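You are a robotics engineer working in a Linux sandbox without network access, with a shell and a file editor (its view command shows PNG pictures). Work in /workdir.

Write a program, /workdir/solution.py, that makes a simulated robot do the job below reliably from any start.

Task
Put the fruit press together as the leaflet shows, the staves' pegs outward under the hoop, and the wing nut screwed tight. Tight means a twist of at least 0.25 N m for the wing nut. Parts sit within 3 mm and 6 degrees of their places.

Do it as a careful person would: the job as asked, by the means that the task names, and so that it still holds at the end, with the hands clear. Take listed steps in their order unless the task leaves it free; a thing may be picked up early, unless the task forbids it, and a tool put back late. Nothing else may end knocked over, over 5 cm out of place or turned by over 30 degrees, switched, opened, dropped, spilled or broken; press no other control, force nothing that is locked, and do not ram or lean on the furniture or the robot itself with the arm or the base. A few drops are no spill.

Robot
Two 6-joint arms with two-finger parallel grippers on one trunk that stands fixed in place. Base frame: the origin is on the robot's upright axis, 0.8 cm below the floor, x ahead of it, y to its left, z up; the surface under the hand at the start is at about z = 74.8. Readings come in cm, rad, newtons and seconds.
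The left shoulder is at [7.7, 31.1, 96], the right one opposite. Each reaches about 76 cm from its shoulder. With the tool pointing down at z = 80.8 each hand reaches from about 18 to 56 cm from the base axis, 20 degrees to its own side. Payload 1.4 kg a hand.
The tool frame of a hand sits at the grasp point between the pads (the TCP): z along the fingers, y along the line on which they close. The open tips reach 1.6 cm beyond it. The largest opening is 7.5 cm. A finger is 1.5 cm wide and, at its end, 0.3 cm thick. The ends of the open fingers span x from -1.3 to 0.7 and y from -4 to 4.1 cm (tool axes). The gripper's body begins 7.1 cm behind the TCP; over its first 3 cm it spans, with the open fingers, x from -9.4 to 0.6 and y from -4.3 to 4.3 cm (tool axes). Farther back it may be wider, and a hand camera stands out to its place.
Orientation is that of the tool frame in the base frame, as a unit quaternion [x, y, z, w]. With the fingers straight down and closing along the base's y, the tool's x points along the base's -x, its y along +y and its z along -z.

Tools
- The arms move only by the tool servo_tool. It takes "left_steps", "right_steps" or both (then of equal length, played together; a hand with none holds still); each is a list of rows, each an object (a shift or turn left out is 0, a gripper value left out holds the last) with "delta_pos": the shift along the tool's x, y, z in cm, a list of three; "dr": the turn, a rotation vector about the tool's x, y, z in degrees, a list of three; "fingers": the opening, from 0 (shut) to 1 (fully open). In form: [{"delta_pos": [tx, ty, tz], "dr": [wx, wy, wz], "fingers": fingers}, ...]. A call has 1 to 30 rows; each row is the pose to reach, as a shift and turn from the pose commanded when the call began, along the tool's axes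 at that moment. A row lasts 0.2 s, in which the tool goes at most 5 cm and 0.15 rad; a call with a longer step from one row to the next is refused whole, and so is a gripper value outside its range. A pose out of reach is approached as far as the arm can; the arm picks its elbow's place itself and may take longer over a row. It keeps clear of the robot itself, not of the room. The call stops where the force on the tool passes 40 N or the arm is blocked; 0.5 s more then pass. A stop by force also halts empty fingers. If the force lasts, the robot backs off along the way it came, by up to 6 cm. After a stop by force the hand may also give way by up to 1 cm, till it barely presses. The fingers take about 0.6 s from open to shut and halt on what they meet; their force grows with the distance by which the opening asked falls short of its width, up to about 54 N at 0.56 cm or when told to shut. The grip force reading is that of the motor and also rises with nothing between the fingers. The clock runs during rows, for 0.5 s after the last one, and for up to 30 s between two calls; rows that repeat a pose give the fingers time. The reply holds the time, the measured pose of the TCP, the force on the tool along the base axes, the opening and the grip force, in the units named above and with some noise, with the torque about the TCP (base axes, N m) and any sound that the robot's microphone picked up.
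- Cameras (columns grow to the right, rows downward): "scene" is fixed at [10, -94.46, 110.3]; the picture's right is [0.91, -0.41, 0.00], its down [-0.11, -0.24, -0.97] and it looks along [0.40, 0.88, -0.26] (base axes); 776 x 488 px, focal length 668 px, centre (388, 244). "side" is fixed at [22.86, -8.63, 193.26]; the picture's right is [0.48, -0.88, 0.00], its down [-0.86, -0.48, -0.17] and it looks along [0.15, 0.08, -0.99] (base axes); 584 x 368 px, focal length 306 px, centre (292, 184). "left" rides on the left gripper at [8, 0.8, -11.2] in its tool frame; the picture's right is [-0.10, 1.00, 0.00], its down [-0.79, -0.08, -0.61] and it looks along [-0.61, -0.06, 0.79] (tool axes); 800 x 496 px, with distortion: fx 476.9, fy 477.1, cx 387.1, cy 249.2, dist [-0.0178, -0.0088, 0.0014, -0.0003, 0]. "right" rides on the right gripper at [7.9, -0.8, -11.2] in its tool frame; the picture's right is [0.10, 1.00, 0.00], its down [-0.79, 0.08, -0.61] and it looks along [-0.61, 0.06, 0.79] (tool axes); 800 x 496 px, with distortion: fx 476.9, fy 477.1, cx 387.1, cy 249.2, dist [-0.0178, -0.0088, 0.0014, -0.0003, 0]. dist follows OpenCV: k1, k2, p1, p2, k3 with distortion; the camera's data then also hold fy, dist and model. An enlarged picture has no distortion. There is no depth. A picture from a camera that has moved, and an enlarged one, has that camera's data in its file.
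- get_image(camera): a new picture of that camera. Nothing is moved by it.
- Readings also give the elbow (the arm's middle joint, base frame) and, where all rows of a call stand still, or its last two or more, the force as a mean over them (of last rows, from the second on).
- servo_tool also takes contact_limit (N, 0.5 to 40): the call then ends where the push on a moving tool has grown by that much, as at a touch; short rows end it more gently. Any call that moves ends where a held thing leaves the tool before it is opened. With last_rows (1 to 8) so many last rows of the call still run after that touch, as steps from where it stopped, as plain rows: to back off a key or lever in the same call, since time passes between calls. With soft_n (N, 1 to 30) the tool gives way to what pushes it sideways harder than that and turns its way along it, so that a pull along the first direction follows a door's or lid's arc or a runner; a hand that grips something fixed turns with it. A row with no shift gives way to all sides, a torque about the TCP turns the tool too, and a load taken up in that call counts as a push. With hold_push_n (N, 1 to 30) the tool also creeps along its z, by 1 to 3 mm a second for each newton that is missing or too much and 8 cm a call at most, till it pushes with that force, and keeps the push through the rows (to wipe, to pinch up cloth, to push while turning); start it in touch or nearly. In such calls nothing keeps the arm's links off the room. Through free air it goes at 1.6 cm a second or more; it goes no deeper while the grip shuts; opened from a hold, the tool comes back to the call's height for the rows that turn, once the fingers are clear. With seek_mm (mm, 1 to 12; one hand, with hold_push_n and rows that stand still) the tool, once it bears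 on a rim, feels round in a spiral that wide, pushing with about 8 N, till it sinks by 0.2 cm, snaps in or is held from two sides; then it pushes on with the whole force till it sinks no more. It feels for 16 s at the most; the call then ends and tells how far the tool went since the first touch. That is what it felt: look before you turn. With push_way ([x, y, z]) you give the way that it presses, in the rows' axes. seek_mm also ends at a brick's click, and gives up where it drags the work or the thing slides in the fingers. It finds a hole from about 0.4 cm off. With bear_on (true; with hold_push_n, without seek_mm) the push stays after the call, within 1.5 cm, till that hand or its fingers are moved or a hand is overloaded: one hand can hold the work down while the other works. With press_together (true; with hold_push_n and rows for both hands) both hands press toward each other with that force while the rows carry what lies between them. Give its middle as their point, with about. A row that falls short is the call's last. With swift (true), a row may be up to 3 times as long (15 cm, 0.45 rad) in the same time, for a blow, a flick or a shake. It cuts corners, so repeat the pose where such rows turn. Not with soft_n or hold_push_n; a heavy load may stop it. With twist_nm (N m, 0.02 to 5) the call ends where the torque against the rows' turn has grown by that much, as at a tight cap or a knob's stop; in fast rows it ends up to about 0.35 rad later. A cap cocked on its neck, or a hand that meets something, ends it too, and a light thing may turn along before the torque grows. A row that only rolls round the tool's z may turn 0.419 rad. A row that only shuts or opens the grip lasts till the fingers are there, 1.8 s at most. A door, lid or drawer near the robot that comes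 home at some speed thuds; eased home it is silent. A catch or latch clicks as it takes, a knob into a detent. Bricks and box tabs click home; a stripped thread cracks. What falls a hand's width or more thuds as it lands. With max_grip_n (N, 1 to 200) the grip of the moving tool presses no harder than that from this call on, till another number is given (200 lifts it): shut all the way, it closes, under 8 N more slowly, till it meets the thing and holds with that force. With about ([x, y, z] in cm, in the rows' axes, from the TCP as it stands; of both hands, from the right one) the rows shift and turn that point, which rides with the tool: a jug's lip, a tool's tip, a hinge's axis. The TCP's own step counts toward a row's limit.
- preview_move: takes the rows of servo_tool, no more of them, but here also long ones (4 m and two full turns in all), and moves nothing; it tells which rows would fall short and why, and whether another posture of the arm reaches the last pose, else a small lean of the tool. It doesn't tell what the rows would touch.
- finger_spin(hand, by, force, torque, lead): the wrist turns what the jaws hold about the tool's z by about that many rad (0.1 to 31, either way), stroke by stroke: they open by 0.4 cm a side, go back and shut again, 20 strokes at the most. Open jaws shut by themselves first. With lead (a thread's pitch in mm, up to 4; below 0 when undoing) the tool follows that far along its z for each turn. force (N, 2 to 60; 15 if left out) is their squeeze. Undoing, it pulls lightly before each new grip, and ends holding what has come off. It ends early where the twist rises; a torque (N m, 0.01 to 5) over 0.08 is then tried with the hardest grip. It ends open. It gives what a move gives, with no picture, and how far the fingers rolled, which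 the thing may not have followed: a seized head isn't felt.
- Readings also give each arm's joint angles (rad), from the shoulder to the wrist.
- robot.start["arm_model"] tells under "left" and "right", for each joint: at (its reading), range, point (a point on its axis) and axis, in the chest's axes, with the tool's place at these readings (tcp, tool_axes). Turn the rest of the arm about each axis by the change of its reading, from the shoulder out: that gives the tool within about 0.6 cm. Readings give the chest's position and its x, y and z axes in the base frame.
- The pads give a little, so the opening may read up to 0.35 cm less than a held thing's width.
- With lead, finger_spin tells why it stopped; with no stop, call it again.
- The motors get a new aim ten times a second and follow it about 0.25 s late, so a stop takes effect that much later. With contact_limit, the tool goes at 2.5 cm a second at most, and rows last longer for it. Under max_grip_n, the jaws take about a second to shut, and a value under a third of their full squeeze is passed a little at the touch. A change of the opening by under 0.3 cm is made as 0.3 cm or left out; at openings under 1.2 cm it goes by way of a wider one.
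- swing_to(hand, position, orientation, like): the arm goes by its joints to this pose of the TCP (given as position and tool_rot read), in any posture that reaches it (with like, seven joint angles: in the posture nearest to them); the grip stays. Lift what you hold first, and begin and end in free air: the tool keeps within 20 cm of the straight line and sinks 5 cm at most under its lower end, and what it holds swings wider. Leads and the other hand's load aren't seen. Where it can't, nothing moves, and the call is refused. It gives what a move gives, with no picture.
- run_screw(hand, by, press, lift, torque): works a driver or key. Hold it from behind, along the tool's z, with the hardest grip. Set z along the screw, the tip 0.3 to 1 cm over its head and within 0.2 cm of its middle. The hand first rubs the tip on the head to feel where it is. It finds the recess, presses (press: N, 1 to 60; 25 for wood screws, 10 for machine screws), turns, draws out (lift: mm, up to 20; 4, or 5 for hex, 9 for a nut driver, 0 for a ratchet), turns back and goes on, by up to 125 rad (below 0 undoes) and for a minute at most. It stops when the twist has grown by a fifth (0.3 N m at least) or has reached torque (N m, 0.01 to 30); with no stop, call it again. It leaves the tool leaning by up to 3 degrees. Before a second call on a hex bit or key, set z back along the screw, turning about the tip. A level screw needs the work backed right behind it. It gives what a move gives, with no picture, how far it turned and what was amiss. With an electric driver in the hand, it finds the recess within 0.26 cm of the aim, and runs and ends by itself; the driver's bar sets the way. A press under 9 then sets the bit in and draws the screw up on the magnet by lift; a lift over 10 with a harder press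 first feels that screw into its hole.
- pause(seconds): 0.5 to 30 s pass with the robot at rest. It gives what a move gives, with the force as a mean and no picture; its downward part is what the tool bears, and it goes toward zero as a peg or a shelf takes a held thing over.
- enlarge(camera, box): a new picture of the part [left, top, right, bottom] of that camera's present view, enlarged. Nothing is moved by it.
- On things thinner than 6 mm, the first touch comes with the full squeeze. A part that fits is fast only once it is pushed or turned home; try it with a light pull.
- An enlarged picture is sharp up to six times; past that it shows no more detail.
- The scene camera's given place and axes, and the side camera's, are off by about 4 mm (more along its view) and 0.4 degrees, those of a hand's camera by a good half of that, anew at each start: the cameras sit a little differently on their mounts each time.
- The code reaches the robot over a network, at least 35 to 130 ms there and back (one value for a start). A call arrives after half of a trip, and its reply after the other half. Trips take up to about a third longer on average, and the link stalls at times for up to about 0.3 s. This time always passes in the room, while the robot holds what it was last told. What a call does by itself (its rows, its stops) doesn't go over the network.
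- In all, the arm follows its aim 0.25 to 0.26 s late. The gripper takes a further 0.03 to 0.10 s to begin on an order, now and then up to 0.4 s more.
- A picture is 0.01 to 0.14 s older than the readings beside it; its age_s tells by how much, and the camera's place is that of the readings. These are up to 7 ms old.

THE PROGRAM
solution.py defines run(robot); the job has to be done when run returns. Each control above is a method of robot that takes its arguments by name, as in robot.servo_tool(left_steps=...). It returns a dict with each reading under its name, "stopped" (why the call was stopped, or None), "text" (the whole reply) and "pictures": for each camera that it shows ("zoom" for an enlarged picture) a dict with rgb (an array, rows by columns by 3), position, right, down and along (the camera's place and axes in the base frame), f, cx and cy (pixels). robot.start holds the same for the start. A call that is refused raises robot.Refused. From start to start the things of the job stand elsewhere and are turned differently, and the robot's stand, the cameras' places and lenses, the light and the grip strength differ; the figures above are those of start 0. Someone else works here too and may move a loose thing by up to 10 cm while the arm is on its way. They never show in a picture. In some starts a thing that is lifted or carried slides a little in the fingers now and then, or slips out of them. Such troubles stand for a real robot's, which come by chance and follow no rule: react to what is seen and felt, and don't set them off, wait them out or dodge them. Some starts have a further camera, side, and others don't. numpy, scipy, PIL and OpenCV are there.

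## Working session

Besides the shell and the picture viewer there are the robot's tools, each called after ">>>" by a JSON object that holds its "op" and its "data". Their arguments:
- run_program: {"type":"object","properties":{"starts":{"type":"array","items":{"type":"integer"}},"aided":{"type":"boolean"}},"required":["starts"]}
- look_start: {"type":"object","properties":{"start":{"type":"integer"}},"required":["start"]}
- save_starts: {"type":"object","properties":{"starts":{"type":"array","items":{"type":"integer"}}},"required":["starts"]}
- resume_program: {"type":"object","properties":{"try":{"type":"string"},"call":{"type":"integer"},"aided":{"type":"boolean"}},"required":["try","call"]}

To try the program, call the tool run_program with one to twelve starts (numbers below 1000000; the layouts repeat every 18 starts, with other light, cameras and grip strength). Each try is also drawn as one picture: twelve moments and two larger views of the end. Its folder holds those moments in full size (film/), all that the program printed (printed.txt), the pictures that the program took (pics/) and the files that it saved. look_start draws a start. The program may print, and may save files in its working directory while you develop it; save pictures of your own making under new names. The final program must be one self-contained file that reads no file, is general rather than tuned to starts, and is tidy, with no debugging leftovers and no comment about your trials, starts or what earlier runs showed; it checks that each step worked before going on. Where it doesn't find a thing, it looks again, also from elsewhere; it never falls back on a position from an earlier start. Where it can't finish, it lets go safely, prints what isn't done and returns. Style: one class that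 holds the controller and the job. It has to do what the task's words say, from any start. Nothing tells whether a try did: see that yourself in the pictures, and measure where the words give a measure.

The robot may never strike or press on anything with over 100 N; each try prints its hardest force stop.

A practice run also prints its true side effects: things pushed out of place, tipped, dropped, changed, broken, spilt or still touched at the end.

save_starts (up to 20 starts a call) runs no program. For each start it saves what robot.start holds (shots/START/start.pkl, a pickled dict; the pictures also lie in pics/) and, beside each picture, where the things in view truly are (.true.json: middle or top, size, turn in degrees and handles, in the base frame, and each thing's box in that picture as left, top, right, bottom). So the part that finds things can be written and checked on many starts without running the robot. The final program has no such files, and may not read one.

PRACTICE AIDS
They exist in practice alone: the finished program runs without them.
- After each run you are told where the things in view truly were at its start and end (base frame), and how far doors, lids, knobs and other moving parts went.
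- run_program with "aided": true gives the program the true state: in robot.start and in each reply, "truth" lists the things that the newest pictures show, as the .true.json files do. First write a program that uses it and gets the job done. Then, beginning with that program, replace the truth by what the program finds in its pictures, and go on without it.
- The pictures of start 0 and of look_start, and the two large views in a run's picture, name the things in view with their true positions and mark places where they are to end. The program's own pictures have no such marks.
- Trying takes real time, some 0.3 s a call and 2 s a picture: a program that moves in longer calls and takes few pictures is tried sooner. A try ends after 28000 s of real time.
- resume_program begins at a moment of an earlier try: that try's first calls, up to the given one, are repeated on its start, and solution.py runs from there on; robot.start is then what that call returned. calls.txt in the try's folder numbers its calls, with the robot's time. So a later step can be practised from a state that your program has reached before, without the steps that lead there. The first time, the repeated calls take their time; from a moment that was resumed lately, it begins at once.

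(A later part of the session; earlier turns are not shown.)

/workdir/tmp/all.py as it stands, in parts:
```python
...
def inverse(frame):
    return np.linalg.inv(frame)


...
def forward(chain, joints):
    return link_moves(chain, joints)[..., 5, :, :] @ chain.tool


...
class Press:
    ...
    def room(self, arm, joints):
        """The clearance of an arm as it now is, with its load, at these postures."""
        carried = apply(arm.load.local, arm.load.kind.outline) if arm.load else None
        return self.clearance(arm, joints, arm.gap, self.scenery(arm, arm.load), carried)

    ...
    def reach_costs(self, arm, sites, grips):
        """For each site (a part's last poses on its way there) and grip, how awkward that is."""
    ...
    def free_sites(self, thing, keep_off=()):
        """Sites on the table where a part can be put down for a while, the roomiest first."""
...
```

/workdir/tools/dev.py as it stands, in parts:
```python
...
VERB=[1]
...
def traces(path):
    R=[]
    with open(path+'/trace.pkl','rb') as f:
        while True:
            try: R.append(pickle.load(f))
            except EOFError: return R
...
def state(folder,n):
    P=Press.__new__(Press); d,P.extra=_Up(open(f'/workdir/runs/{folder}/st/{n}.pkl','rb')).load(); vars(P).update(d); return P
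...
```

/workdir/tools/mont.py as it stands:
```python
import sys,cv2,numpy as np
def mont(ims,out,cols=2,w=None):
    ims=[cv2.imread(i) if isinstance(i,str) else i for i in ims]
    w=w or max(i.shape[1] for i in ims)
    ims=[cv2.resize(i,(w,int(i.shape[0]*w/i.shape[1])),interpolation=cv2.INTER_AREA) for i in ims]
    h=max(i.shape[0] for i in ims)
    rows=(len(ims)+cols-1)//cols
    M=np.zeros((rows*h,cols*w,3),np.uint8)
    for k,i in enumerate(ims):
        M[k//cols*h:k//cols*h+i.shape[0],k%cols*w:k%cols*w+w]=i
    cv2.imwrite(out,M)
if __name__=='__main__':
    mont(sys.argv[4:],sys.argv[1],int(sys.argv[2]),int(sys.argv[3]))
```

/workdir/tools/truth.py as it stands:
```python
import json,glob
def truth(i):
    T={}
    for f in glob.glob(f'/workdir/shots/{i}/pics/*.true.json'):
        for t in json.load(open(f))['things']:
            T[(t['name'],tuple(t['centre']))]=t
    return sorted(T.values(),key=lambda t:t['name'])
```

View /workdir/runs/023_start71/film.png

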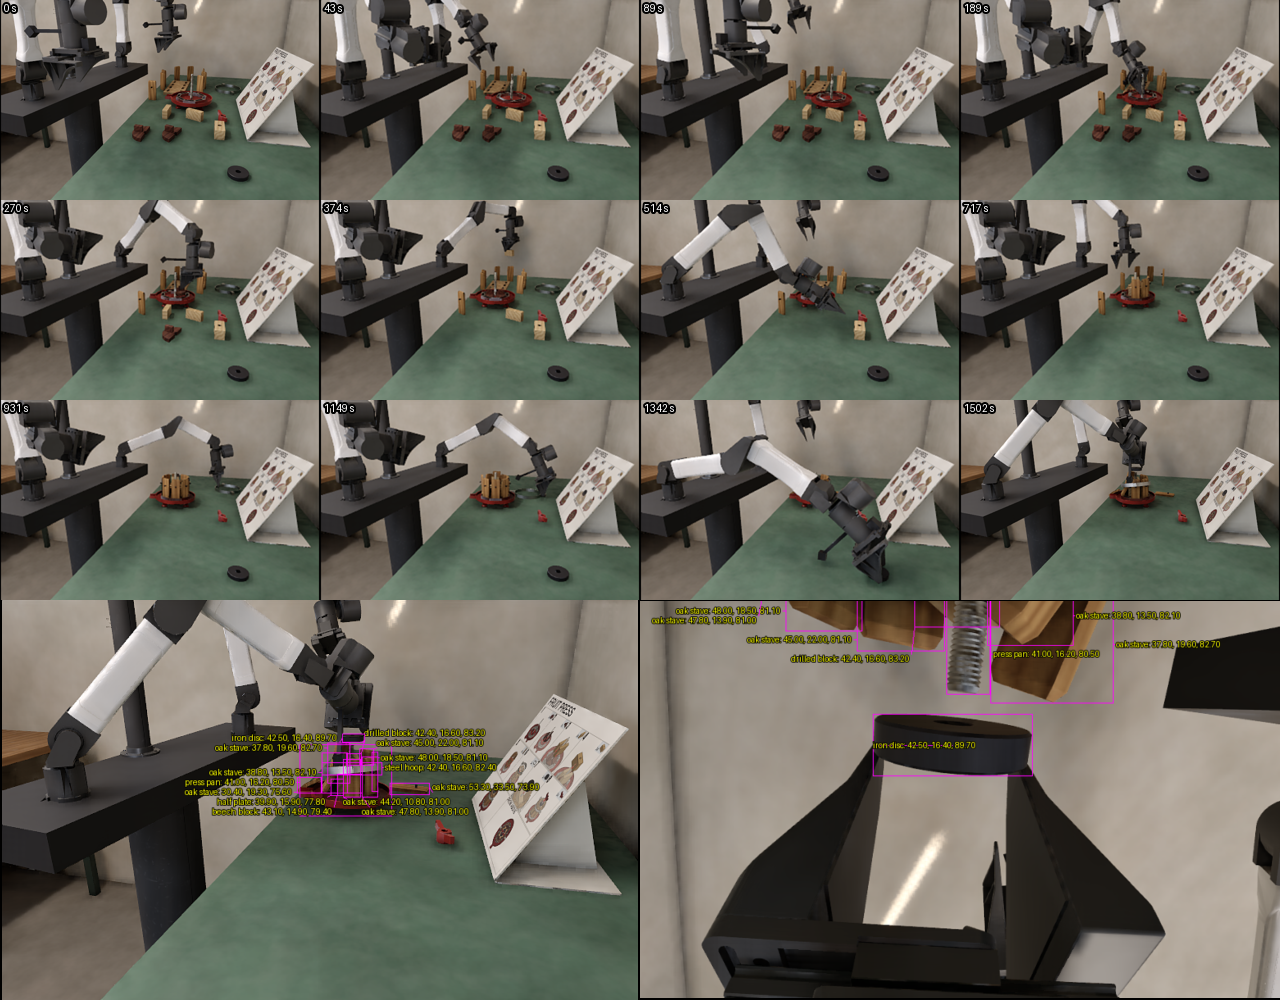

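```bash
cd /workdir; ./lg 023_start71 150 | grep -v "sweep\| peg \|refit hoop" | sed -n 1,175p
```

```text
[122|66|102] CHECKPOINT surveyed 66
[122|66|102] pan [51. 16.] shift [-8.  0.  0.] 42.0 [214.]
[122|66|102] plan stave 4.9 [('l', [31.0, 17.0], 0, 1.0), ('l', [34.0, -2.0], 0, 1.0)]
[162|72|104]   in hand [-0.06  0.    0.07 -0.15  0.14 -0.06]
[165|74|105]   in hand [-0.03  0.01  0.03 -0.16 -0.13  0.21]
[182|84|107] drag [('l', [51.0, 16.0], 50, 1.2), ('l', [43.0, 16.0], 50, 1.2)]
[185|85|107]   drag 9 [0.4 0.2 0. ] 2 [12.0, 1.2, -8.8] 1.1
[186|86|107]   drag 9.6 [0.4 0.4 0.1] 2 [12.7, 2.4, -9.5] 1.12
[188|87|107]   drag 10.2 [0.2 0.5 0. ] 2 [12.3, 3.1, -8.1] 1.12
[190|88|107]   drag 10.6 [0.1 0.4 0. ] 2 [12.4, 3.4, -10.4] 1.12
[192|89|107]   drag 11.0 [0.1 0.5 0.1] 2 [10.9, 6.4, -8.2] 1.12
[208|99|113] pan [43. 17.] shift [0. 0. 0.] 32.0 [32.]
[208|99|113] CHECKPOINT before half plate 99
[208|99|113] plan half plate 9.8 [('r', [41.0, -19.0], 0, 1.4), ('r', [39.0, -9.0], 0, 1.4), ('l', [39.0, -9.0], 0, 1.4), ('l', [45.0, 17.0], 0, 1.4)]
[227|107|115]   in hand [-0.01 -0.03  0.04 -0.01 -0.41  0.05]
[229|109|116]   in hand [-0.01 -0.03  0.04  0.04 -0.47  0.02]
[238|115|117] plan half plate 5.8 [('l', [39.0, -9.0], 1, 1.4), ('l', [45.0, 17.0], 0, 1.4)]
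[255|124|119]   in hand [ 0.04 -0.01  0.02  0.19  0.79  0.03]
[263|127|120]   in hand [ 0.04 -0.02  0.03  0.15  1.01  0.14]
[275|136|123]   try 0 aim [0. 0.] hover [0.27 0.18 1.84] -> [ 0.01  0.3   1.27  0.38 -0.28 -0.08] [3.6, -0.7, 10.1]
[287|145|126]   try 1 aim [-0.   -0.12] hover [ 0.02 -0.29  1.61] -> [ 0.01 -0.19  0.77 -0.12  0.04  0.17] [0.4, 1.3, 3.1]
[289|146|126]   down [-0.06 -0.1   0.73 -0.12  0.05 -0.05] [-0.9, 0.6, 6.0]
[296|152|129]   try 2 aim [-0.01  0.08] hover [0.05 0.08 1.82] -> [-0.07 -0.04  0.45 -0.26  0.07 -0.08] [-0.8, 0.0, 1.5]
[298|153|129]   down [ 0.09 -0.14  0.   -0.12  0.16 -0.21] [1.2, -0.9, 5.0]
[303|159|132]   LEFT half plate [-0.02 -0.05 -0.04  0.42  0.11  0.01]
[303|159|132] plan half plate 8.6 [('r', [51.0, -16.0], 30, 1.4), ('r', [41.0, 16.0], 30, 1.4)]
[324|170|134]   in hand [-0.09 -0.03  0.11  0.08 -0.17  0.19]
[328|172|135]   in hand [-0.09 -0.03  0.06  0.19  0.77  0.05]
[338|180|138]   try 0 aim [0. 0.] hover [ 0.04 -0.03  1.88] -> [ 0.03  0.03  0.63 -0.03 -0.03  0.04] [-0.6, -1.8, 1.3]
[340|181|138]   down [ 0.02 -0.06 -0.   -0.03 -0.03  0.03] [-0.8, 1.7, 2.2]
[344|187|141]   LEFT half plate [ 0.06 -0.07 -0.02 -0.38 -0.3   0.39]
[344|187|141] CHECKPOINT before beech block 187
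[344|187|141] plan beech block 11.7 [('l', [45.0, -0.0], 1, 2.2), ('l', [34.0, 68.0], 0, 2.2), ('l', [34.0, 68.0], 0, 2.2), ('l', [43.0, 15.0], 0, 2.2
[368|198|143]   in hand [ 0.06  0.03 -0.02 -0.53  0.89 -0.02]
[375|201|144]   in hand [ 0.07  0.02 -0.01 -0.3   0.68 -0.05]
[384|207|145] plan beech block 6.6 [('l', [33.0, 68.0], 0, 2.2), ('l', [43.0, 15.0], 0, 2.2)]
[401|217|147]   in hand [-0.03 -0.02  0.16  0.72 -0.94 -0.5 ]
[403|218|147] STOPPED stopped in row 4 (left hand): the arm was blocked; the commanded pose is now the measured one [] [-1.08  0.93  0.98  1.25  1.56 
[403|219|148]   in hand [-0.05 -0.03  0.19  0.9  -1.07 -0.51]
[404|220|148] STOPPED stopped in row 3 (left hand): the arm was blocked; the commanded pose is now the measured one [] [-1.08  0.93  0.95  1.27  1.56 
[404|221|149]   in hand [-0.05 -0.03  0.2   1.07 -1.09 -0.53]
[410|224|150]   in hand [-0.02 -0.04  0.08  0.78  1.76 -0.64]
[422|233|153]   try 0 aim [0. 0.] hover [0.   0.15 2.35] -> [ 0.11  0.09  1.01  0.4  -0.24 -0.2 ] [-0.2, 0.6, 1.8]
[424|234|153]   down [ 0.02  0.15 -0.01 -0.17 -0.27  0.38] [0.1, 1.1, 5.9]
[429|240|156]   LEFT beech block [-0.04  0.19 -0.04  0.23  1.04 -0.08]
[429|240|156] plan beech block 12.6 [('l', [56.0, 1.0], 30, 2.2), ('l', [46.0, -4.0], 30, 2.2), ('l', [46.0, -4.0], 0, 2.2), ('l', [42.0, 18.0], 0, 2.
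[444|249|158]   in hand [-0.12 -0.   -0.14  0.96  0.69 -0.31]
[447|251|159]   in hand [-0.08  0.01 -0.19  0.84  0.65 -0.2 ]
[455|257|160] plan beech block 6.8 [('l', [46.0, -4.0], 9, 2.2), ('l', [42.0, 18.0], 10, 2.2)]
[469|264|162]   in hand [-0.08  0.03  0.12  0.08  0.55  0.09]
[476|267|163]   in hand [-0.08  0.01  0.14  0.18  0.67  0.14]
[485|274|166]   try 0 aim [0. 0.] hover [-0.03  0.01  2.59] -> [-0.12 -0.2   2.15 -0.41  0.34 -0.  ] [6.1, 0.2, 11.2]
[492|280|169]   try 1 aim [0.05 0.08] hover [0.09 0.11 2.53] -> [-0.    0.04  1.19  0.08 -0.   -0.05] [-0.6, 0.5, 1.3]
[494|281|169]   down [-0.04 -0.09  0.06 -0.03  0.01 -0.05] [0.3, -0.1, 5.3]
[499|287|172]   LEFT beech block [-0.04 -0.07  0.01 -0.91 -0.24 -0.21]
[499|287|172] CHECKPOINT before drilled block 287
[499|287|172] nudge drilled block [ 1.7 -0.9  0.   0.  -0.  -1.3] [ 0.5   1.13  1.53 -0.49  1.73 -1.49]
[518|293|173]   nudged [ 0.5 -0.5  0.3] [-6.2, -3.3, 3.8]
[521|294|173]   nudged [ 0.5 -0.3  0.5] [-8.9, -3.6, 2.9]
[525|295|173]   nudged [ 0.2 -0.3 -1. ] [7.8, 3.7, -3.2]
[527|296|173] LOOK FOR drilled block [ 69. -10.   1.] 0
[537|304|178] CHECKPOINT look 304
[537|304|182]   found [ 71.6 -10.2   1.8] [-0.  0.  1.] [0.89 1.14]
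[537|304|182] plan drilled block 14.1 [('r', [72.0, -10.0], 50, 3.4), ('r', [46.0, -2.0], 50, 3.4), ('l', [46.0, -2.0], 20, 3.4), ('l', [43.0, 17.0], 
[554|313|184]   in hand [-0.22 -0.01 -0.04 -0.44 -0.57  0.39]
[557|315|185]   in hand [-0.19 -0.01 -0.09 -0.51 -0.67  0.39]
[566|321|186] plan drilled block 4.9 [('l', [47.0, -2.0], 20, 3.4), ('l', [43.0, 17.0], 20, 3.4)]
[583|329|188]   in hand [-0.    0.   -0.03  0.04  0.07 -0.08]
[586|331|189]   in hand [ 0.01 -0.   -0.05  0.17  0.58 -0.12]
[593|337|192]   try 0 aim [0. 0.] hover [-0.   -0.01  6.9 ] -> [ 0.16 -0.08  5.67  0.16 -0.06 -0.16] [0.6, 1.8, 2.3]
[595|338|192]   down [-0.03  0.   -0.03 -0.63  0.37  0.05] [0.0, -0.9, 7.4]
[600|344|195]   LEFT drilled block [ 0.   -0.09 -0.02 -0.6   0.16  0.03]
[600|344|195] CHECKPOINT before stave 344
[600|344|195] plan stave 5.5 [('l', [51.0, 36.0], 10, 1.0), ('l', [48.0, 19.0], 10, 1.0)]
[613|352|197]   in hand [-0.1  -0.03  0.04  0.37  0.09  0.03]
[617|354|198]   in hand [-0.09 -0.02  0.01  0.35  0.11  0.17]
[629|363|201]   try 0 aim [0. 0.] hover [0.04 0.03 1.84] -> [ 0.03 -0.02  0.7  -0.22 -0.08  0.13] [1.0, 1.1, 1.4]
[631|364|201]   down [-0.02 -0.04  0.    0.02 -0.02  0.04] [0.5, -0.7, 3.5]
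[635|370|204]   LEFT stave [-0.01 -0.03  0.03  0.    0.04  0.23]
[635|370|204] plan stave 6.0 [('l', [51.0, 46.0], 10, 1.0), ('l', [48.0, 14.0], 10, 1.0)]
[647|377|206]   in hand [-0.03 -0.03  0.07  0.38 -0.25 -0.11]
[653|380|207]   in hand [-0.01 -0.02  0.04  0.35 -0.12  0.01]
[665|389|210]   try 0 aim [0. 0.] hover [ 0.03 -0.03  1.82] -> [-0.13 -0.03  0.65  0.08  0.09 -0.16] [-0.3, 0.1, 2.5]
[667|390|210]   down [ 0.04 -0.01 -0.   -0.06 -0.11  0.06] [1.8, -1.2, 4.2]
[672|396|213]   LEFT stave [ 0.03  0.02  0.03 -0.1   0.23 -0.01]
[672|396|213] plan stave 6.1 [('l', [28.0, 42.0], 10, 1.0), ('l', [45.0, 11.0], 10, 1.0)]
[688|405|215]   in hand [-0.04 -0.01 -0.02  0.1  -0.06  0.11]
[693|407|216]   in hand [-0.05 -0.02  0.01  0.17  0.13  0.24]
[705|416|219]   try 0 aim [0. 0.] hover [-0.09  0.09  1.7 ] -> [-0.02 -0.03  0.67 -0.18 -0.27  0.03] [0.5, -0.1, 1.7]
[707|417|219]   down [-0.05 -0.02 -0.01 -0.26 -0.15 -0.09] [-1.4, 0.0, 3.0]
[712|423|222]   LEFT stave [ 0.01 -0.02  0.03 -0.19  0.04  0.01]
[712|423|222] plan stave 5.5 [('l', [29.0, 35.0], 10, 1.0), ('l', [45.0, 22.0], 10, 1.0)]
[725|431|224]   in hand [ 0.02 -0.03  0.03  0.47 -0.15  0.04]
[728|433|225]   in hand [ 0.04 -0.03 -0.    0.46 -0.19  0.04]
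[740|442|228]   try 0 aim [0. 0.] hover [0.01 0.01 1.91] -> [-0.04  0.01  0.62  0.06  0.2  -0.04] [0.6, 1.1, 2.0]
[741|443|228]   down [-0.07 -0.01  0.01  0.02 -0.04  0.1 ] [0.6, 0.3, 3.9]
[746|449|231]   LEFT stave [-0.07 -0.02  0.03 -0.    0.57  0.26]
[746|449|231] plan stave 6.1 [('l', [34.0, -2.0], 10, 1.0), ('l', [40.0, 11.0], 10, 1.0)]
[759|457|233]   in hand [-0.03  0.03 -0.04 -0.47 -0.44  0.02]
[761|459|234]   in hand [-0.07  0.01  0.02 -0.31  0.04  0.09]
[772|468|237]   try 0 aim [0. 0.] hover [ 0.44 -0.05  2.07] -> [ 0.21 -0.    1.38 -0.02 -0.48  0.03] [1.7, -0.5, 9.4]
[782|476|240]   try 1 aim [-0.08  0.  ] hover [-0.06 -0.01  1.88] -> [-0.02 -0.05  0.51  0.1  -0.15 -0.29] [0.3, -0.2, 3.2]
[784|477|240]   down [-0.03 -0.    0.05  0.04 -0.04  0.06] [-0.9, -0.4, 4.6]
[789|483|243]   LEFT stave [-0.03 -0.01  0.04  0.    0.04  0.09]
[789|483|243] plan stave 6.0 [('l', [39.0, 59.0], 10, 1.0), ('l', [41.0, 22.0], 10, 1.0)]
[801|490|245]   in hand [-0.09 -0.03 -0.02  0.45 -0.37 -0.01]
[805|492|246]   in hand [-0.08 -0.03 -0.04  0.39 -0.38  0.05]
[812|498|249]   try 0 aim [0. 0.] hover [-0.03 -0.06  1.8 ] -> [0.01 0.02 0.47 0.25 0.13 0.28] [0.5, -0.3, 4.1]
[813|499|249]   down [-0.02  0.01  0.08  0.08 -0.08  0.04] [-0.5, 0.7, 3.3]
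[818|505|252]   LEFT stave [-0.01 -0.01  0.05  0.04 -0.19  0.39]
[818|505|252] plan stave 6.5 [('l', [49.0, 53.0], 0, 1.0), ('l', [38.0, 19.0], 0, 1.0)]
[834|514|254]   in hand [-0.16 -0.03  0.11  0.38 -0.03  0.17]
[838|516|255]   in hand [-0.16 -0.03  0.12  0.32  0.02  0.2 ]
[847|523|258]   try 0 aim [0. 0.] hover [-0.06 -0.02  1.78] -> [-0.02  0.    0.35 -0.26  0.11  0.03] [0.2, 0.3, 2.0]
[849|524|258]   down [ 0.01 -0.   -0.01 -0.37 -0.08  0.11] [2.6, -1.2, 9.5]
[853|530|261]   LEFT stave [-0.04 -0.01  0.03  0.12  0.04 -0.02]
[853|530|261] plan stave 10.9 [('l', [32.0, 55.0], 0, 1.0), ('l', [37.0, 0.0], 0, 1.0), ('l', [37.0, 0.0], 20, 1.0), ('l', [37.0, 15.0], 20, 1.0)]
[870|539|263]   in hand [-0.07  0.02 -0.05 -0.37 -0.08  0.05]
[876|542|264]   in hand [-0.08  0.01 -0.04 -0.24 -0.06  0.06]
[885|548|265] plan stave 6.0 [('l', [37.0, 0.0], 10, 1.0), ('l', [37.0, 15.0], 10, 1.0)]
[898|555|267]   in hand [-0.03  0.01  0.08 -0.1   0.06  0.6 ]
[902|557|268]   in hand [-0.01  0.01  0.07 -0.18  0.07  0.45]
[911|564|271]   try 0 aim [0. 0.] hover [0.01 0.01 1.76] -> [-0.04 -0.05  0.45  0.22 -0.09 -0.15] [-0.2, -1.8, 2.1]
[912|565|271]   down [-0.03 -0.04  0.04  0.28 -0.18  0.01] [-1.9, -0.3, 5.4]
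[917|571|274]   LEFT stave [-0.03 -0.03  0.03  0.02 -0.11  0.08]
[917|571|274] CHECKPOINT before hoop 571
[917|571|274] nudge hoop [-8.6 -2.6  0.   0.   0.  -0. ] [-0.36  1.3   0.68  1.01  1.6   1.33]
[931|576|275]   nudged [0.2 0.1 0.6] [-0.1, -0.4, 2.6]
[936|577|275]   nudged [0.9 0.2 0.2] [7.2, 2.4, -1.5]
[939|578|275]   nudged [-0.1 -0.3 -0.3] [5.9, 0.9, -1.0]
[946|580|275] LOOK FOR hoop [56. 45.  0.] 0
[956|588|280] CHECKPOINT look 588
[956|588|284]   found [57.1 44.9  0.8] [ 0. -0.  1.] [0.7  1.04]
[956|588|284] nudge hoop [-6.9 -5.7  0.   0.   0.  -0. ] [-0.2   1.31  0.64  1.22  1.55 -0.6 ]
[970|593|285]   nudged [0.  0.  0.3] [0.6, -0.4, 1.8]
[975|594|285]   nudged [ 0.4  0.3 -0.2] [8.2, 2.6, -2.2]
[979|595|285]   nudged [-0.2  0.  -0.3] [6.7, 1.2, -1.6]
[981|596|285] LOOK FOR hoop [50. 39.  0.] 0
[990|604|290] CHECKPOINT look 604
[990|604|294]   found [50.9 40.3  0.8] [-0.  0.  1.] [0.72 1.16]
[990|604|294] plan hoop 7.4 [('l', [51.0, 40.0], 10, 1.4), ('l', [43.0, 17.0], 10, 1.4)]
[1009|614|296]   in hand [-0.06 -0.08  0.03 -0.13  0.49 -0.9 ]
[1013|616|297]   in hand [-0.22 -0.08  0.07 -0.23  1.98 -0.96]
[1027|625|300]   try 0 aim [0. 0.] hover [ 0.08 -0.04  3.47] -> [-0.29 -0.02  2.31  0.14  0.26  0.1 ] [0.7, -1.0, 2.4]
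[1029|626|300]   down [ 0.17 -0.18  0.58  0.28 -0.35  0.37] [2.0, 0.4, 4.9]
[1041|635|303]   try 1 aim [0.12 0.01] hover [ 0.14 -0.13  3.32] -> [-0.05  0.02  1.99 -0.19  0.11  0.18] [-1.9, 0.7, 0.5]
[1043|636|303]   down [-0.03 -0.11  1.    0.11  0.3  -0.2 ] [3.9, -0.9, 7.6]
[1056|645|306]   try 2 aim [ 0.02 -0.  ] hover [-0.04 -0.1   3.13] -> [-0.11 -0.07  1.93 -0.17  0.44  0.05] [-0.2, -0.7, -0.3]
[1057|646|306]   down [ 0.12 -0.07  1.09 -0.03 -0.31 -0.02] [2.0, -2.5, 8.0]
[1070|655|309]   try 3 aim [-0.    0.05] hover [ 0.03 -0.01  3.33] -> [-0.18 -0.04  1.89 -0.14  0.45  0.03] [-1.2, 0.1, -1.1]
[1072|656|309]   down [ 0.3  -0.07  1.09  0.36 -0.6   0.03] [3.4, 0.2, 9.4]
[1079|662|312]   try 4 aim [ 0.14 -0.04] hover [ 0.14 -0.08  3.35] -> [ 0.15 -0.04  2.03 -0.14  0.21 -0.1 ] [-1.0, -1.2, 0.3]
[1081|663|312]   down [ 0.29  0.08  1.    0.31 -0.59 -0.11] [2.3, -2.9, 8.3]
[1091|670|315]   try 5 aim [-0.06  0.02] hover [-0.11 -0.    3.28] -> [ 0.    0.04  2.02  0.06 -0.08 -0.04] [0.7, -0.7, 0.3]
[1093|671|315]   down [ 0.19 -0.26  1.04 -0.2  -0.29 -0.09] [0.8, -0.3, 7.8]
[1102|678|318]   try 6 aim [ 0.02 -0.04] hover [-0.03 -0.03  3.2 ] -> [-0.03 -0.17  2.43 -0.02  0.49 -0.02] [0.6, 0.5, 2.6]
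[1104|679|318]   down [-0.25 -0.09  0.91 -0.34  0.7   0.08] [1.2, -1.2, 6.6]
[1116|688|321]   try 7 aim [ 0.   -0.05] hover [-0.08 -0.12  3.38] -> [-0.43 -0.37  2.92 -0.58  0.73  0.12] [1.0, -0.6, 6.9]
[1126|695|324]   try 8 aim [0.29 0.16] hover [0.25 0.22 3.3 ] -> [0.4  0.2  2.2  0.27 0.13 0.4 ] [2.1, -0.5, 3.5]
[1128|696|324]   down [ 0.32  0.45  0.54  0.84 -0.93  0.06] [1.0, -1.2, 4.2]
[1135|702|327]   try 9 aim [-0.25  0.03] hover [-0.24  0.04  3.38] -> [ 0.03  0.2   2.55  0.42 -0.32 -0.02] [2.1, 0.2, 5.4]
[1138|703|327] PUT ASIDE hoop
[1151|710|328] plan hoop 8.8 [('l', [55.0, 34.0], 19, 1.4), ('l', [43.0, 17.0], 20, 1.4)]
[1162|718|330]   in hand [-0.12  0.07  0.03 -0.21 -0.23  0.02]
[1167|720|331]   in hand [-0.1   0.06  0.02 -0.14 -0.09  0.04]
[1178|729|334]   try 0 aim [0. 0.] hover [0.05 0.26 3.42] -> [ 0.1   0.23  2.22  0.43 -0.44  0.08] [0.9, 0.1, 2.6]
[1181|730|334]   down [ 0.47  0.56  0.87  0.86 -1.26  0.24] [0.5, 1.7, 6.2]
[1190|737|337]   try 1 aim [-0.04 -0.09] hover [-0.05 -0.07  3.27] -> [ 0.01 -0.04  2.26  0.11 -0.26 -0.05] [0.8, -0.1, 1.9]
[1192|738|337]   down [-0.01  0.25  1.34  0.91 -0.23  0.09] [-0.7, 3.4, 11.0]
[1202|746|340]   try 2 aim [-0.01  0.01] hover [-0.05  0.03  3.23] -> [ 0.14  0.06  2.29  0.06 -0.38 -0.16] [-0.1, 1.7, 2.5]
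[1205|747|340]   down [ 0.38  0.48  1.53  1.07 -1.03  0.11] [0.3, 3.2, 12.9]
[1213|753|343]   try 3 aim [-0.02 -0.06] hover [-0.05 -0.09  3.28] -> [-0.21  0.03  1.99 -0.1   0.12  0.21] [-1.5, -0.2, 0.7]
[1214|754|343]   down [ 0.8   0.31  1.68  0.51 -2.19 -0.05] [-0.1, 3.7, 13.0]
[1223|760|346]   try 4 aim [0.15 0.03] hover [0.15 0.07 3.27] -> [ 0.19  0.04  2.01 -0.16 -0.01 -0.05] [-0.7, 0.8, 0.5]
[1225|761|346]   down [-0.02  0.22  1.38  0.04 -0.36  0.39] [-1.0, 0.9, 15.5]
```

```bash
cd /workdir && python3 tools/mont.py tmp/a.jpg 3 640 runs/023_start71/dbg/{298,299,300,301,302,303,304,305,306}.jpg; grep -n "\[102[3-9]\|\[103[0-3]" runs/023_start71/log.txt | cut -c1-170; grep -h -A3 "plan hoop" -A40 runs/01[35]*/log.txt | grep "try\|down\|LEFT\|plan" | head
```

```text
1294:[1023|623|300]    follow left [-2. -4. -0.  3. -4. -2.] [  0.  21. -41.  43.  13.  -4.] [-0.01  0.04  0.18]
1295:[1023|623|300]    settle [-0.02  0.03  0.15] 0.2
1296:[1024|624|300]    follow left [ 1. -4. -1.  1. -2.  2.] [ 10.  22. -38.   2.  14.  16.] [-0.01 -0.08  0.2 ]
1297:[1027|625|300]    follow left [ -2. -10.   6.   5.   5.  -1.] [-2. 23.  0.  1. 14. -6.] [-0.1   0.26  0.28]
1298:[1027|625|300]   try 0 aim [0. 0.] hover [ 0.08 -0.04  3.47] -> [-0.29 -0.02  2.31  0.14  0.26  0.1 ] [0.7, -1.0, 2.4]
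1299:[1029|626|300]    follow left [  4. -17. -11.  18.   1.  11.] [  9.  23.   0.   1. -16.  16.] [-0.07 -0.2   0.98]
1300:[1029|626|300]   down [ 0.17 -0.18  0.58  0.28 -0.35  0.37] [2.0, 0.4, 4.9]
1301:[1029|629|300]    fits [('dis', 0.45, 0.33)]
1302:[1029|629|301]    fits [('pan', 0.74, 0.2)]
1303:[1029|629|302]    fits [('pan', 0.71, 0.2)]
1304:[1029|629|303]   watch hoop [[0.7, 0.16], [0.71, 0.32], [0.72, 0.37]]
1305:[1032|630|303]    follow left [  1.  -4.  21. -12.   1.  -0.] [  9. -32. -41.  42. -16. -14.] [-0.22  0.09 -0.35]
1306:[1032|630|303]    settle [-0.24  0.08  0.17] 0.3
[696|456|59] plan hoop 9.1 [('l', [50.0, 23.0], 10, 1.4), ('l', [33.0, -4.0], 10, 1.4)]
[734|477|65]   try 0 aim [0. 0.] hover [-0.05 -0.02  3.34] -> [ 0.07  0.11  2.41 -0.09  0.41 -0.25] [0.2, 0.1, 2.1]
[737|478|65]   down [-0.06 -0.08  0.45  0.22  0.4   0.4 ] [-2.6, -0.9, 4.4]
```

View /workdir/tmp/a.jpg

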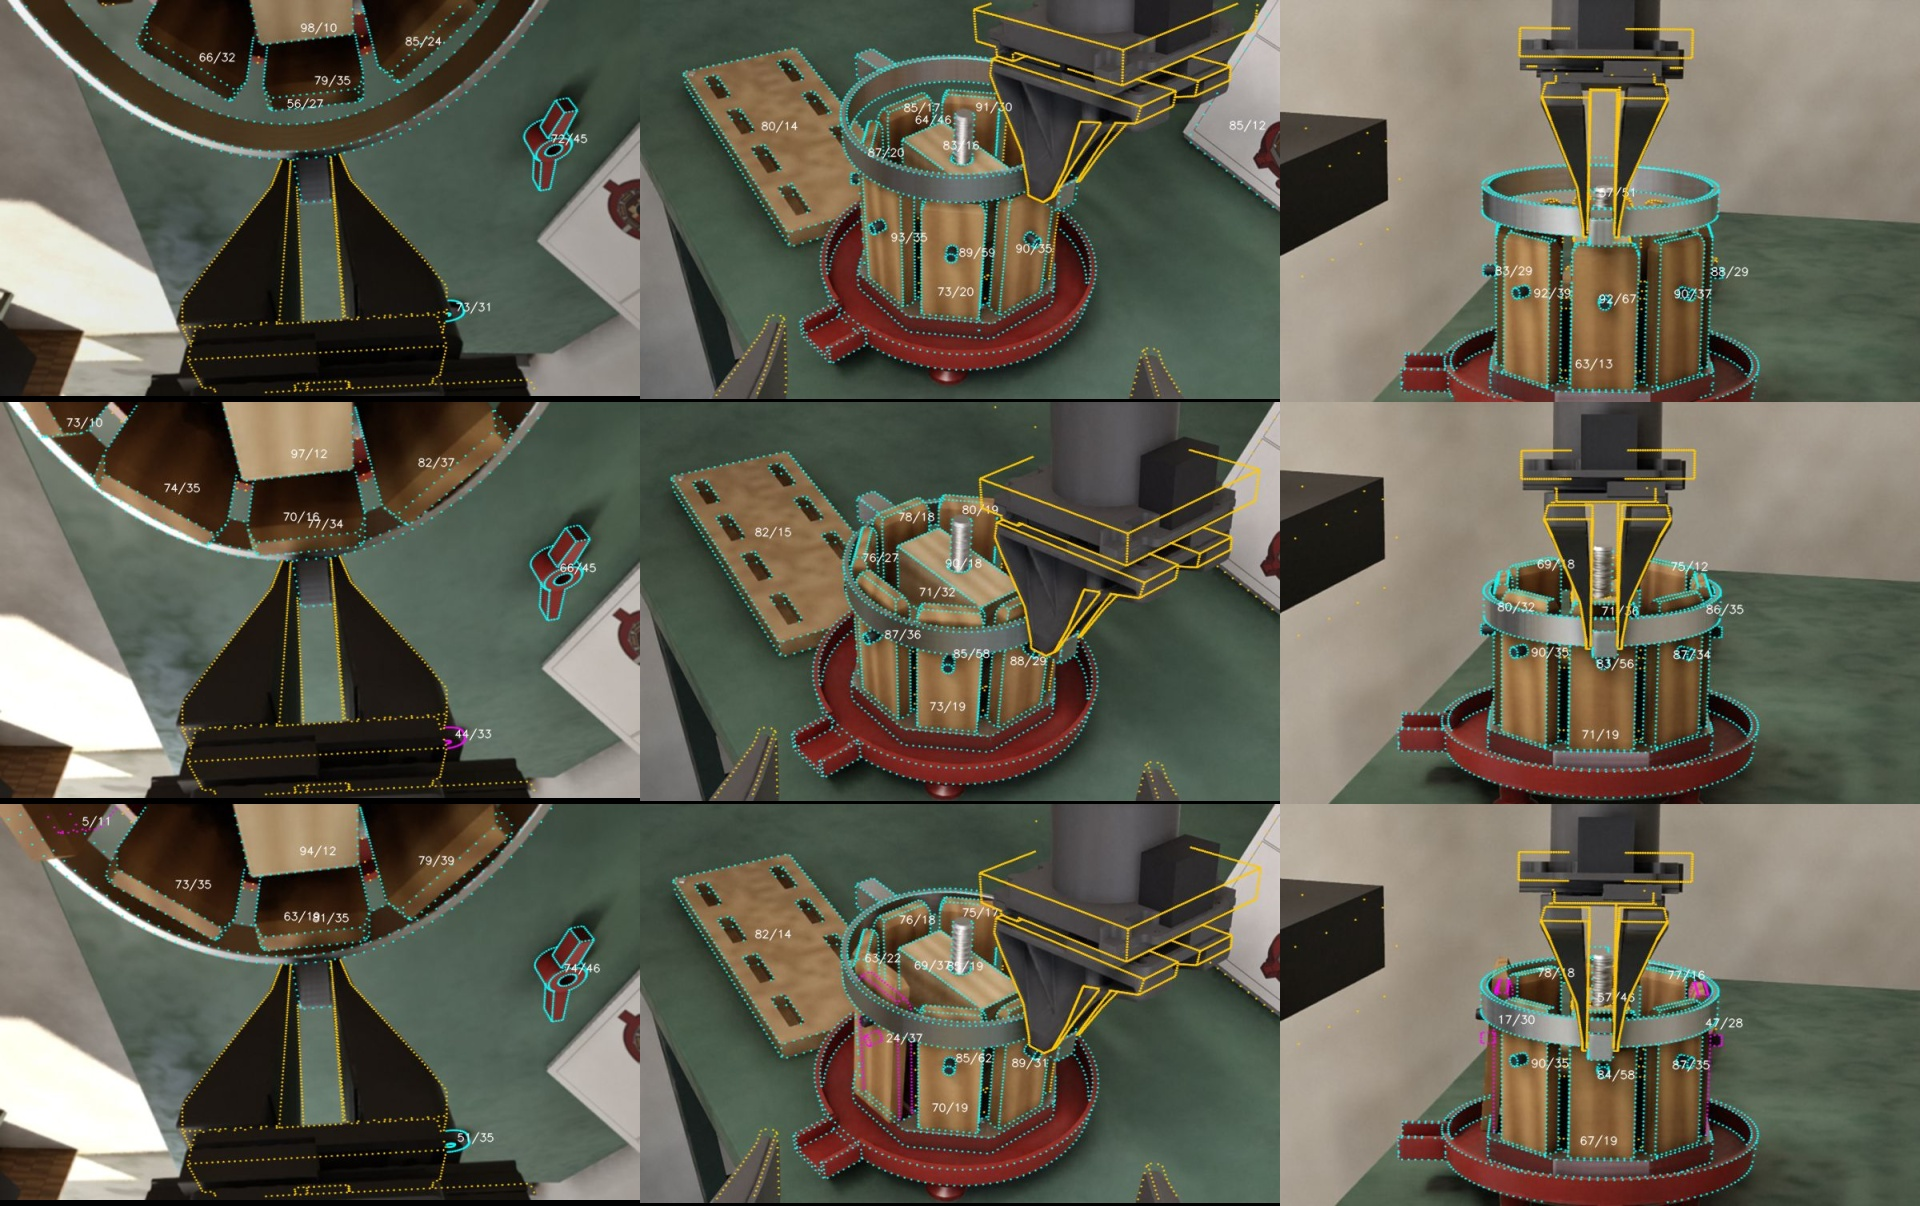

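```bash
cd /workdir && python3 tools/mont.py tmp/a.jpg 3 640 runs/023_start71/dbg/{146,148,371,372,374,375}.jpg; grep  "^\[\(39[5-9]\|40[0-9]\)|" runs/023_start71/log.txt | cut -c1-150;  grep "^\[13[2-8]" runs/023_start71/log.txt | grep -v "fits\|follow" | cut -c1-200 | head -40; tail -8 runs/023_start71/log.txt | cut -c1-100; cat > tmp/t4.py <<'E'
from dev import *
for r in traces('runs/023_start71'):
    if 396<r['t']<411: print(r['t'],r['q'],r['chunk'][:4].round(2).tolist(),r['F'],r['M'])
E
./py tmp/t4.py
```

```text
[395|212|146]    follow left [ 2. -4.  4.  2.  1. -6.] [ -7.  27. -18.  21.  14.  13.] [ 0.   -0.17  0.09]
[395|212|146]    settle [-0.   -0.17  0.09] 0.5
[397|213|146]    follow left [ 2.  4. -8.  3. -0. -3.] [ -7.  28. -19. -14.   1.  14.] [0.15 0.06 0.03]
[397|213|146]    settle [0.15 0.06 0.03] 0.3
[398|214|146]    follow left [ 1. -2. 10. -6. -1. -1.] [ -7. -31.  11. -20.   4.  15.] [-0.02 -0.16 -0.14]
[400|215|146]   gripped 2.12 2.2 58.1
[401|216|146]    follow left [ 5. -2. 14. -9.  1.  2.] [  5. -33. -18.  20.   8.  15.] [ 0.09 -0.24 -0.24]
[401|217|146]    fits []
[401|217|147]   watch beech block [[0.8, 0.72]]
[401|217|147]   in hand [-0.03 -0.02  0.16  0.72 -0.94 -0.5 ]
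[401|217|147]    route 0 0.0 2.45 [4.6 1.7]
[403|218|147] STOPPED stopped in row 4 (left hand): the arm was blocked; the commanded pose is now the measured one [] [-1.08  0.93  0.98  1.25  1.56 
[403|218|147]    follow left [-1395.    51.   -72.   -26.    22.   924.] [  5. -33.   9. -19. -12. -14.] [-13.33  56.88  -1.12]
[403|219|147]    fits []
[403|219|148]   watch beech block [[0.79, 0.72]]
[403|219|148]   in hand [-0.05 -0.03  0.19  0.9  -1.07 -0.51]
[403|219|148]    route 0 0.0 2.46 [7.4 1.7]
[404|220|148] STOPPED stopped in row 3 (left hand): the arm was blocked; the commanded pose is now the measured one [] [-1.08  0.93  0.95  1.27  1.56 
[404|220|148]    follow left [-1396.    48.   -89.   -11.    21.   923.] [  5. -33.   9. -19. -12. -14.] [-13.3   57.    -0.54]
[404|221|148]    fits []
[404|221|149]   watch beech block [[0.79, 0.71]]
[404|221|149]   in hand [-0.05 -0.03  0.2   1.07 -1.09 -0.53]
[404|221|149]    route 0 0.0 2.53 [7.4 1.7]
[1320|826|368]   try 0 aim [0. 0.] hover [ 0.02 -0.02  3.27] -> [-0.02  0.02  2.02 -0.03 -0.16  0.05] [0.3, 0.3, 0.0]
[1322|827|368]   down [-0.    0.12  0.02  0.16 -0.05  0.09] [-0.6, 2.0, 3.3]
[1326|833|371]   watch hoop [[0.69, 0.37], [0.67, 0.42], [0.63, 0.4]]
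[1326|833|371]   LEFT hoop [-0.12  0.07  0.01  0.65 -0.59 -0.12]
[1326|833|371] CHECKPOINT before disc 833
[1326|833|371] plan disc 12.2 [('r', [75.0, -31.0], 50, 5.4), ('r', [43.0, 17.0], 50, 5.4)]
[1326|833|371]    route None 0.0 1.95 [2.  7.4]
[1329|834|371]    route None 0.0 3.34 [7.2 3.3]
[1336|837|372]   watch disc [[0.98, 0.2]]
[1340|838|372]    settle [1.17 0.02 1.6 ] 2.3
[1342|839|372]    settle [ 0.77 -0.41  0.45] 1.5
[1343|840|372]    settle [1.   0.06 0.83] 2.2
[1347|842|372]   gripped 0.0 5.4 44.7
[1351|844|372] MISSED disc
[1351|845|373]   watch disc [[0.92, 0.46]]
[1351|845|373] plan disc 12.5 [('r', [75.0, -31.0], 50, 5.4), ('r', [43.0, 17.0], 50, 5.4)]
[1351|845|373]    route 0 0.0 3.01 [3.4 3.4]
[1355|847|374]   watch disc [[0.92, 0.42]]
[1359|848|374]    settle [ 1.52 -0.06  2.13] 2.7
[1361|849|374]    settle [0.91 0.14 0.69] 1.7
[1363|850|374]    settle [ 1.04 -0.1   0.88] 2.1
[1366|852|374]   gripped 4.92 5.4 57.9
[1368|854|375]   watch disc [[0.77, 0.56]]
[1368|854|375]   in hand [-0.16  0.04 -0.06  0.02 -0.5   0.04]
[1368|854|375]    route 0 0.0 2.16 [6.4 1.6]
[1374|857|376]   watch disc [[0.84, 0.55]]
[1374|857|376]   in hand [-0.17  0.04 -0.05  0.06 -0.62 -0.  ]
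[1377|861|379]   watch disc [[0.8, 0.55], [0.82, 0.48], [0.78, 0.33]]
[1377|861|379]    settle [-0.16  0.08 -0.03] 1.4
[1379|862|379]    settle [-0.16  0.17 -0.22] 1.1
[1381|863|379]    settle [-0.22  0.1  -0.23] 1.0
[1382|864|379]    settle [-0.01  0.23 -0.02] 0.9
[1387|866|379]   try 0 aim [0. 0.] hover [ 0.08 -0.21  3.14] -> [-0.31  0.05  2.92  0.18  1.16  0.45] [1.1, 1.5, 3.5]
[1387|869|382]   watch disc [[0.77, 0.55], [0.79, 0.47], [0.77, 0.39]]
[1499|945|412]    follow right [ -8. -24.  -8.   9. -28.   7.] [ -9.  19.  24. -59. -26.  60.] [ 0.1
[1499|945|412]   down [-0.06  0.08  1.33 -0.31  1.49  0.76] [-0.8, -2.6, 5.2]
[1502|946|412]    follow right [ -1.   2.   2.  -1.  -3. -26.] [  3. -52. -19.   0.   9.  -1.] [ 0.1
[1502|946|412] PUT ASIDE disc
[1502|946|412] CHECKPOINT stuck 946
[1502|946|412] PUT ASIDE disc
[1502|946|412] CHECKPOINT end 946
[1502|946|412] END real 1849 cpu 120
397.3 [-1.091  0.982  1.196  0.997  1.556  1.595] [[-1.1, 1.01, 1.19, 0.99, 1.56, 1.61], [-1.1, 1.01, 1.19, 0.98, 1.56, 1.61], [-1.1, 1.01, 1.19, 0.98, 1.56, 1.61], [-1.1, 1.01, 1.19, 0.98, 1.56, 1.61]] [-3.0, -7.23, 1.25] [-0.03, 0.02, -0.04]
398.9 [-1.092  0.976  1.215  0.988  1.555  1.597] [[-1.1, 0.98, 1.21, 0.98, 1.56, 1.61], [-1.1, 0.96, 1.21, 0.97, 1.56, 1.61], [-1.1, 0.95, 1.22, 0.97, 1.56, 1.61], [-1.1, 0.95, 1.22, 0.97, 1.56, 1.61]] [3.66, 6.3, -1.51] [-0.07, 0.01, -0.05]
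400.2 [-1.092  0.977  1.214  0.988  1.555  1.6  ] [[-1.1, 0.95, 1.22, 0.97, 1.56, 1.61], [-1.1, 0.95, 1.22, 0.97, 1.56, 1.61], [-1.1, 0.95, 1.22, 0.97, 1.56, 1.61]] [2.4, 3.23, -0.33] [-0.03, 0.0, -0.06]
401.8 [-1.086  0.907  1.167  1.107  1.556  1.603] [[-1.1, 0.94, 1.19, 1.02, 1.56, 1.61], [-1.09, 0.91, 1.17, 1.06, 1.56, 1.62], [-1.09, 0.89, 1.15, 1.1, 1.56, 1.62], [-1.09, 0.88, 1.14, 1.13, 1.56, 1.62]] [0.1, -0.2, -2.8] [0.07, -0.05, -0.06]
403.3 [-1.083  0.933  0.979  1.246  1.558  1.605] [[-1.09, 0.94, 1.09, 1.17, 1.56, 1.62], [-1.08, 0.97, 0.88, 1.31, 1.56, 1.62], [-1.08, 1.0, 0.66, 1.46, 1.56, 1.62], [-1.04, 1.02, 0.58, 1.51, 1.55, 1.56]] [1.4, 3.4, 0.8] [-0.07, 0.01, 0.05]
404.4 [-1.083  0.934  0.954  1.269  1.558  1.604] [[-1.08, 0.97, 0.83, 1.35, 1.56, 1.6], [-1.08, 1.0, 0.61, 1.49, 1.56, 1.61], [-1.01, 1.01, 0.58, 1.51, 1.54, 1.55], [-0.93, 1.01, 0.58, 1.51, 1.54, 1.49]] [0.9, 1.1, 0.9] [-0.06, 0.03, 0.01]
409.2 [0.319 0.884 0.934 1.351 1.533 0.685] [[-1.08, 0.94, 0.83, 1.4, 1.56, 1.6], [-1.03, 0.94, 0.77, 1.45, 1.55, 1.56], [-0.95, 0.92, 0.76, 1.45, 1.54, 1.5], [-0.87, 0.91, 0.76, 1.46, 1.54, 1.45]] [5.5, -1.5, 0.8] [0.04, 0.05, 0.1]
410.6 [0.318 0.88  1.045 1.267 1.534 0.68 ] [[0.32, 0.86, 1.01, 1.28, 1.52, 0.67], [0.32, 0.85, 1.05, 1.27, 1.52, 0.67], [0.32, 0.85, 1.05, 1.27, 1.52, 0.67], [0.32, 0.85, 1.05, 1.27, 1.52, 0.67]] [6.18, -2.45, 0.58] [0.08, 0.06, 0.02]
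```

View /workdir/tmp/a.jpg

```text
The path /workdir/tmp/a.jpg does not exist. Please provide a valid path.
```

```bash
cd /workdir && grep "^\[13[345]" runs/023_start71/log.txt | grep "follow" | cut -c1-200 | head -12; grep "^\[1[345]" runs/023_start71/log.txt | grep "try\|down" | cut -c1-150 | tail -16; cat > tmp/t4.py <<'E'
from dev import *
P=state('023_start71',946)
for r in traces('runs/023_start71'):
    if 403<r['t']<405: print((P.chest@forward(P.arms[0].chain,r['q']))[:3,3])
    if 1335<r['t']<1367: print(r['t'],r['q'],r['F'],r['M'])
VERB[0]=3
arm=P.arms[1]; thing=arm.load
print(P.room(arm,arm.joints[None]))
grips = SimpleNamespace(tools=inverse(thing.local)[None], costs=np.zeros(1))
sites = np.reshape(P.free_sites(thing), (-1, 3, 4, 4)); print(len(sites),np.isfinite(P.reach_costs(arm, sites, grips)).sum(),thing.pose)
E
./py tmp/t4.py; python3 tools/mont.py tmp/a.jpg 3 640 runs/023_start71/dbg/{372,375,378}.jpg
```

```text
[1336|836|371]    follow right [   2.   36. -116.   47.    7.  -15.] [  6.  21. -15. -39.  14.  -5.] [ 1.04 -0.    1.63]
[1340|838|372]    follow right [   1.   35. -114.   43.   -1.  -19.] [  6.  21. -15. -41. -22.  22.] [1.17 0.01 1.58]
[1342|839|372]    follow right [ -5.  39. -84.  23.   1. -18.] [ -8. -41.  24. -43. -11.  24.] [ 0.78 -0.41  0.44]
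[1343|840|372]    follow right [  1.  32. -76.   8.  -1. -16.] [  6. -43.  26. -45. -26.  26.] [1.   0.05 0.81]
[1345|841|372]    follow right [ -4.  37. -97.  15.   0. -17.] [ -7. -45.  28. -47.  -3.  28.] [ 1.25 -0.38  1.19]
[1351|844|372]    follow right [  2.  35. -71.  37.   0. -11.] [  6. -47.  30.  19. -12.  30.] [0.32 0.08 0.02]
[1355|846|373]    follow right [  0.  31. -74.  40.  10.  -9.] [  5.  19.  32. -49.  14.  31.] [ 0.35 -0.18  0.32]
[1359|848|374]    follow right [  -2.   48. -152.   56.   -3.   -1.] [ -4.  17. -13. -51. -24.  32.] [ 1.53 -0.06  2.11]
[1322|827|368]   down [-0.    0.12  0.02  0.16 -0.05  0.09] [-0.6, 2.0, 3.3]
[1387|866|379]   try 0 aim [0. 0.] hover [ 0.08 -0.21  3.14] -> [-0.31  0.05  2.92  0.18  1.16  0.45] [1.1, 1.5, 3.5]
[1400|875|382]   try 1 aim [ 0.13 -0.02] hover [ 0.09 -0.05  3.39] -> [ 0.11 -0.01  2.12  0.09  0.13  0.02] [-1.6, 0.8, 0.4]
[1403|876|382]   down [-0.22 -0.23  1.05  0.16  1.02  0.24] [-0.3, -1.2, 5.8]
[1416|885|388]   try 2 aim [-0.06  0.03] hover [ 0.27 -0.08  3.07] -> [ 0.03 -0.23  2.13 -0.29 -0.49  0.33] [0.5, -0.5, 2.1]
[1418|886|388]   down [ 0.01  0.12  1.33 -0.07  0.55  0.16] [-1.8, -2.7, 5.4]
[1431|895|391]   try 3 aim [-0.04  0.12] hover [-0.08 -0.12  3.37] -> [ 0.12  0.03  2.09 -0.53 -0.35  0.17] [1.0, 0.2, 0.7]
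[1433|896|391]   down [-0.12 -0.11  1.26 -0.24  0.65  0.42] [-1.9, -2.8, 6.2]
[1446|905|397]   try 4 aim [ 0.03 -0.04] hover [ 0.   -0.24  3.46] -> [-0.21  0.22  3.26  0.61  1.02 -0.08] [0.1, -0.6, 2.7]
[1455|912|400]   try 5 aim [ 0.02 -0.03] hover [ 0.06 -0.08  3.38] -> [-0.14  0.15  3.06  0.57  1.    0.18] [0.5, -0.4, 1.5]
[1465|920|403]   try 6 aim [0.12 0.01] hover [0.09 0.01 3.47] -> [-0.23  0.22  3.    0.71  1.07 -0.01] [0.5, -0.6, 1.9]
[1472|926|406]   try 7 aim [ 0.19 -0.08] hover [ 0.2  -0.08  3.44] -> [-0.16  0.23  3.01  1.08  1.17 -0.05] [-0.8, -1.7, 3.0]
[1482|934|409]   try 8 aim [ 0.25 -0.02] hover [ 0.23 -0.09  3.38] -> [0.26 0.21 2.36 0.2  0.31 0.19] [0.6, 0.8, 1.1]
[1485|935|409]   down [-0.08  0.    1.3  -0.11  0.91  0.16] [-1.1, -5.0, 5.9]
[1497|944|412]   try 9 aim [-0.09 -0.17] hover [-0.13 -0.16  3.46] -> [-0.06 -0.15  2.21  0.17 -0.06  0.13] [1.0, 0.8, 1.3]
[1499|945|412]   down [-0.06  0.08  1.33 -0.31  1.49  0.76] [-0.8, -2.6, 5.2]
[32.591 70.279 85.17 ]
[32.621 70.389 85.77 ]
1336.1 [0.007 1.385 0.502 0.359 1.64  0.021] [-11.8, -0.48, 1.64] [0.08, 0.09, -0.01]
1340.0 [0.01  1.473 0.508 0.266 1.637 0.018] [-9.2, -0.01, 2.42] [-0.05, 0.15, -0.04]
1342.0 [0.004 1.476 0.538 0.245 1.639 0.018] [10.6, 0.64, -3.59] [-0.08, 0.05, 0.05]
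1343.6 [0.01  1.469 0.546 0.231 1.637 0.021] [8.77, -0.29, -3.11] [-0.06, 0.08, 0.0]
1345.4 [0.004 1.475 0.525 0.237 1.638 0.02 ] [5.96, -0.28, -2.86] [-0.06, 0.01, 0.07]
1347.0 [0.004 1.476 0.522 0.239 1.638 0.025] [9.15, 0.13, -3.07] [-0.01, 0.06, 0.02]
1349.0 [0.005 1.475 0.527 0.238 1.638 0.024] [-1.94, -0.16, 0.25] [-0.02, -0.04, 0.02]
1351.3 [0.01  1.38  0.557 0.346 1.638 0.026] [6.73, -0.43, -3.01] [-0.03, -0.09, 0.01]
1355.3 [0.016 1.389 0.528 0.361 1.673 0.048] [-7.13, 0.09, 1.81] [0.02, 0.12, 0.06]
1359.2 [0.011 1.49  0.463 0.281 1.653 0.047] [-8.94, 0.39, 2.62] [-0.06, 0.07, -0.05]
1361.4 [0.017 1.477 0.533 0.241 1.663 0.046] [12.19, -0.17, -3.64] [0.02, 0.13, 0.07]
1363.2 [0.011 1.475 0.534 0.236 1.653 0.045] [11.67, 0.11, -3.44] [-0.04, 0.04, -0.05]
1365.0 [0.016 1.465 0.554 0.227 1.658 0.045] [12.9, -0.19, -3.72] [0.03, 0.15, 0.07]
1366.3 [0.016 1.461 0.563 0.219 1.665 0.046] [11.13, -0.07, -0.72] [-0.07, 0.14, 0.02]
[1.393]
192 0 [[-0.186  0.982 -0.019 42.866]
 [-0.982 -0.186 -0.    16.618]
 [-0.004  0.019  1.    16.953]
 [ 0.     0.     0.     1.   ]]
```

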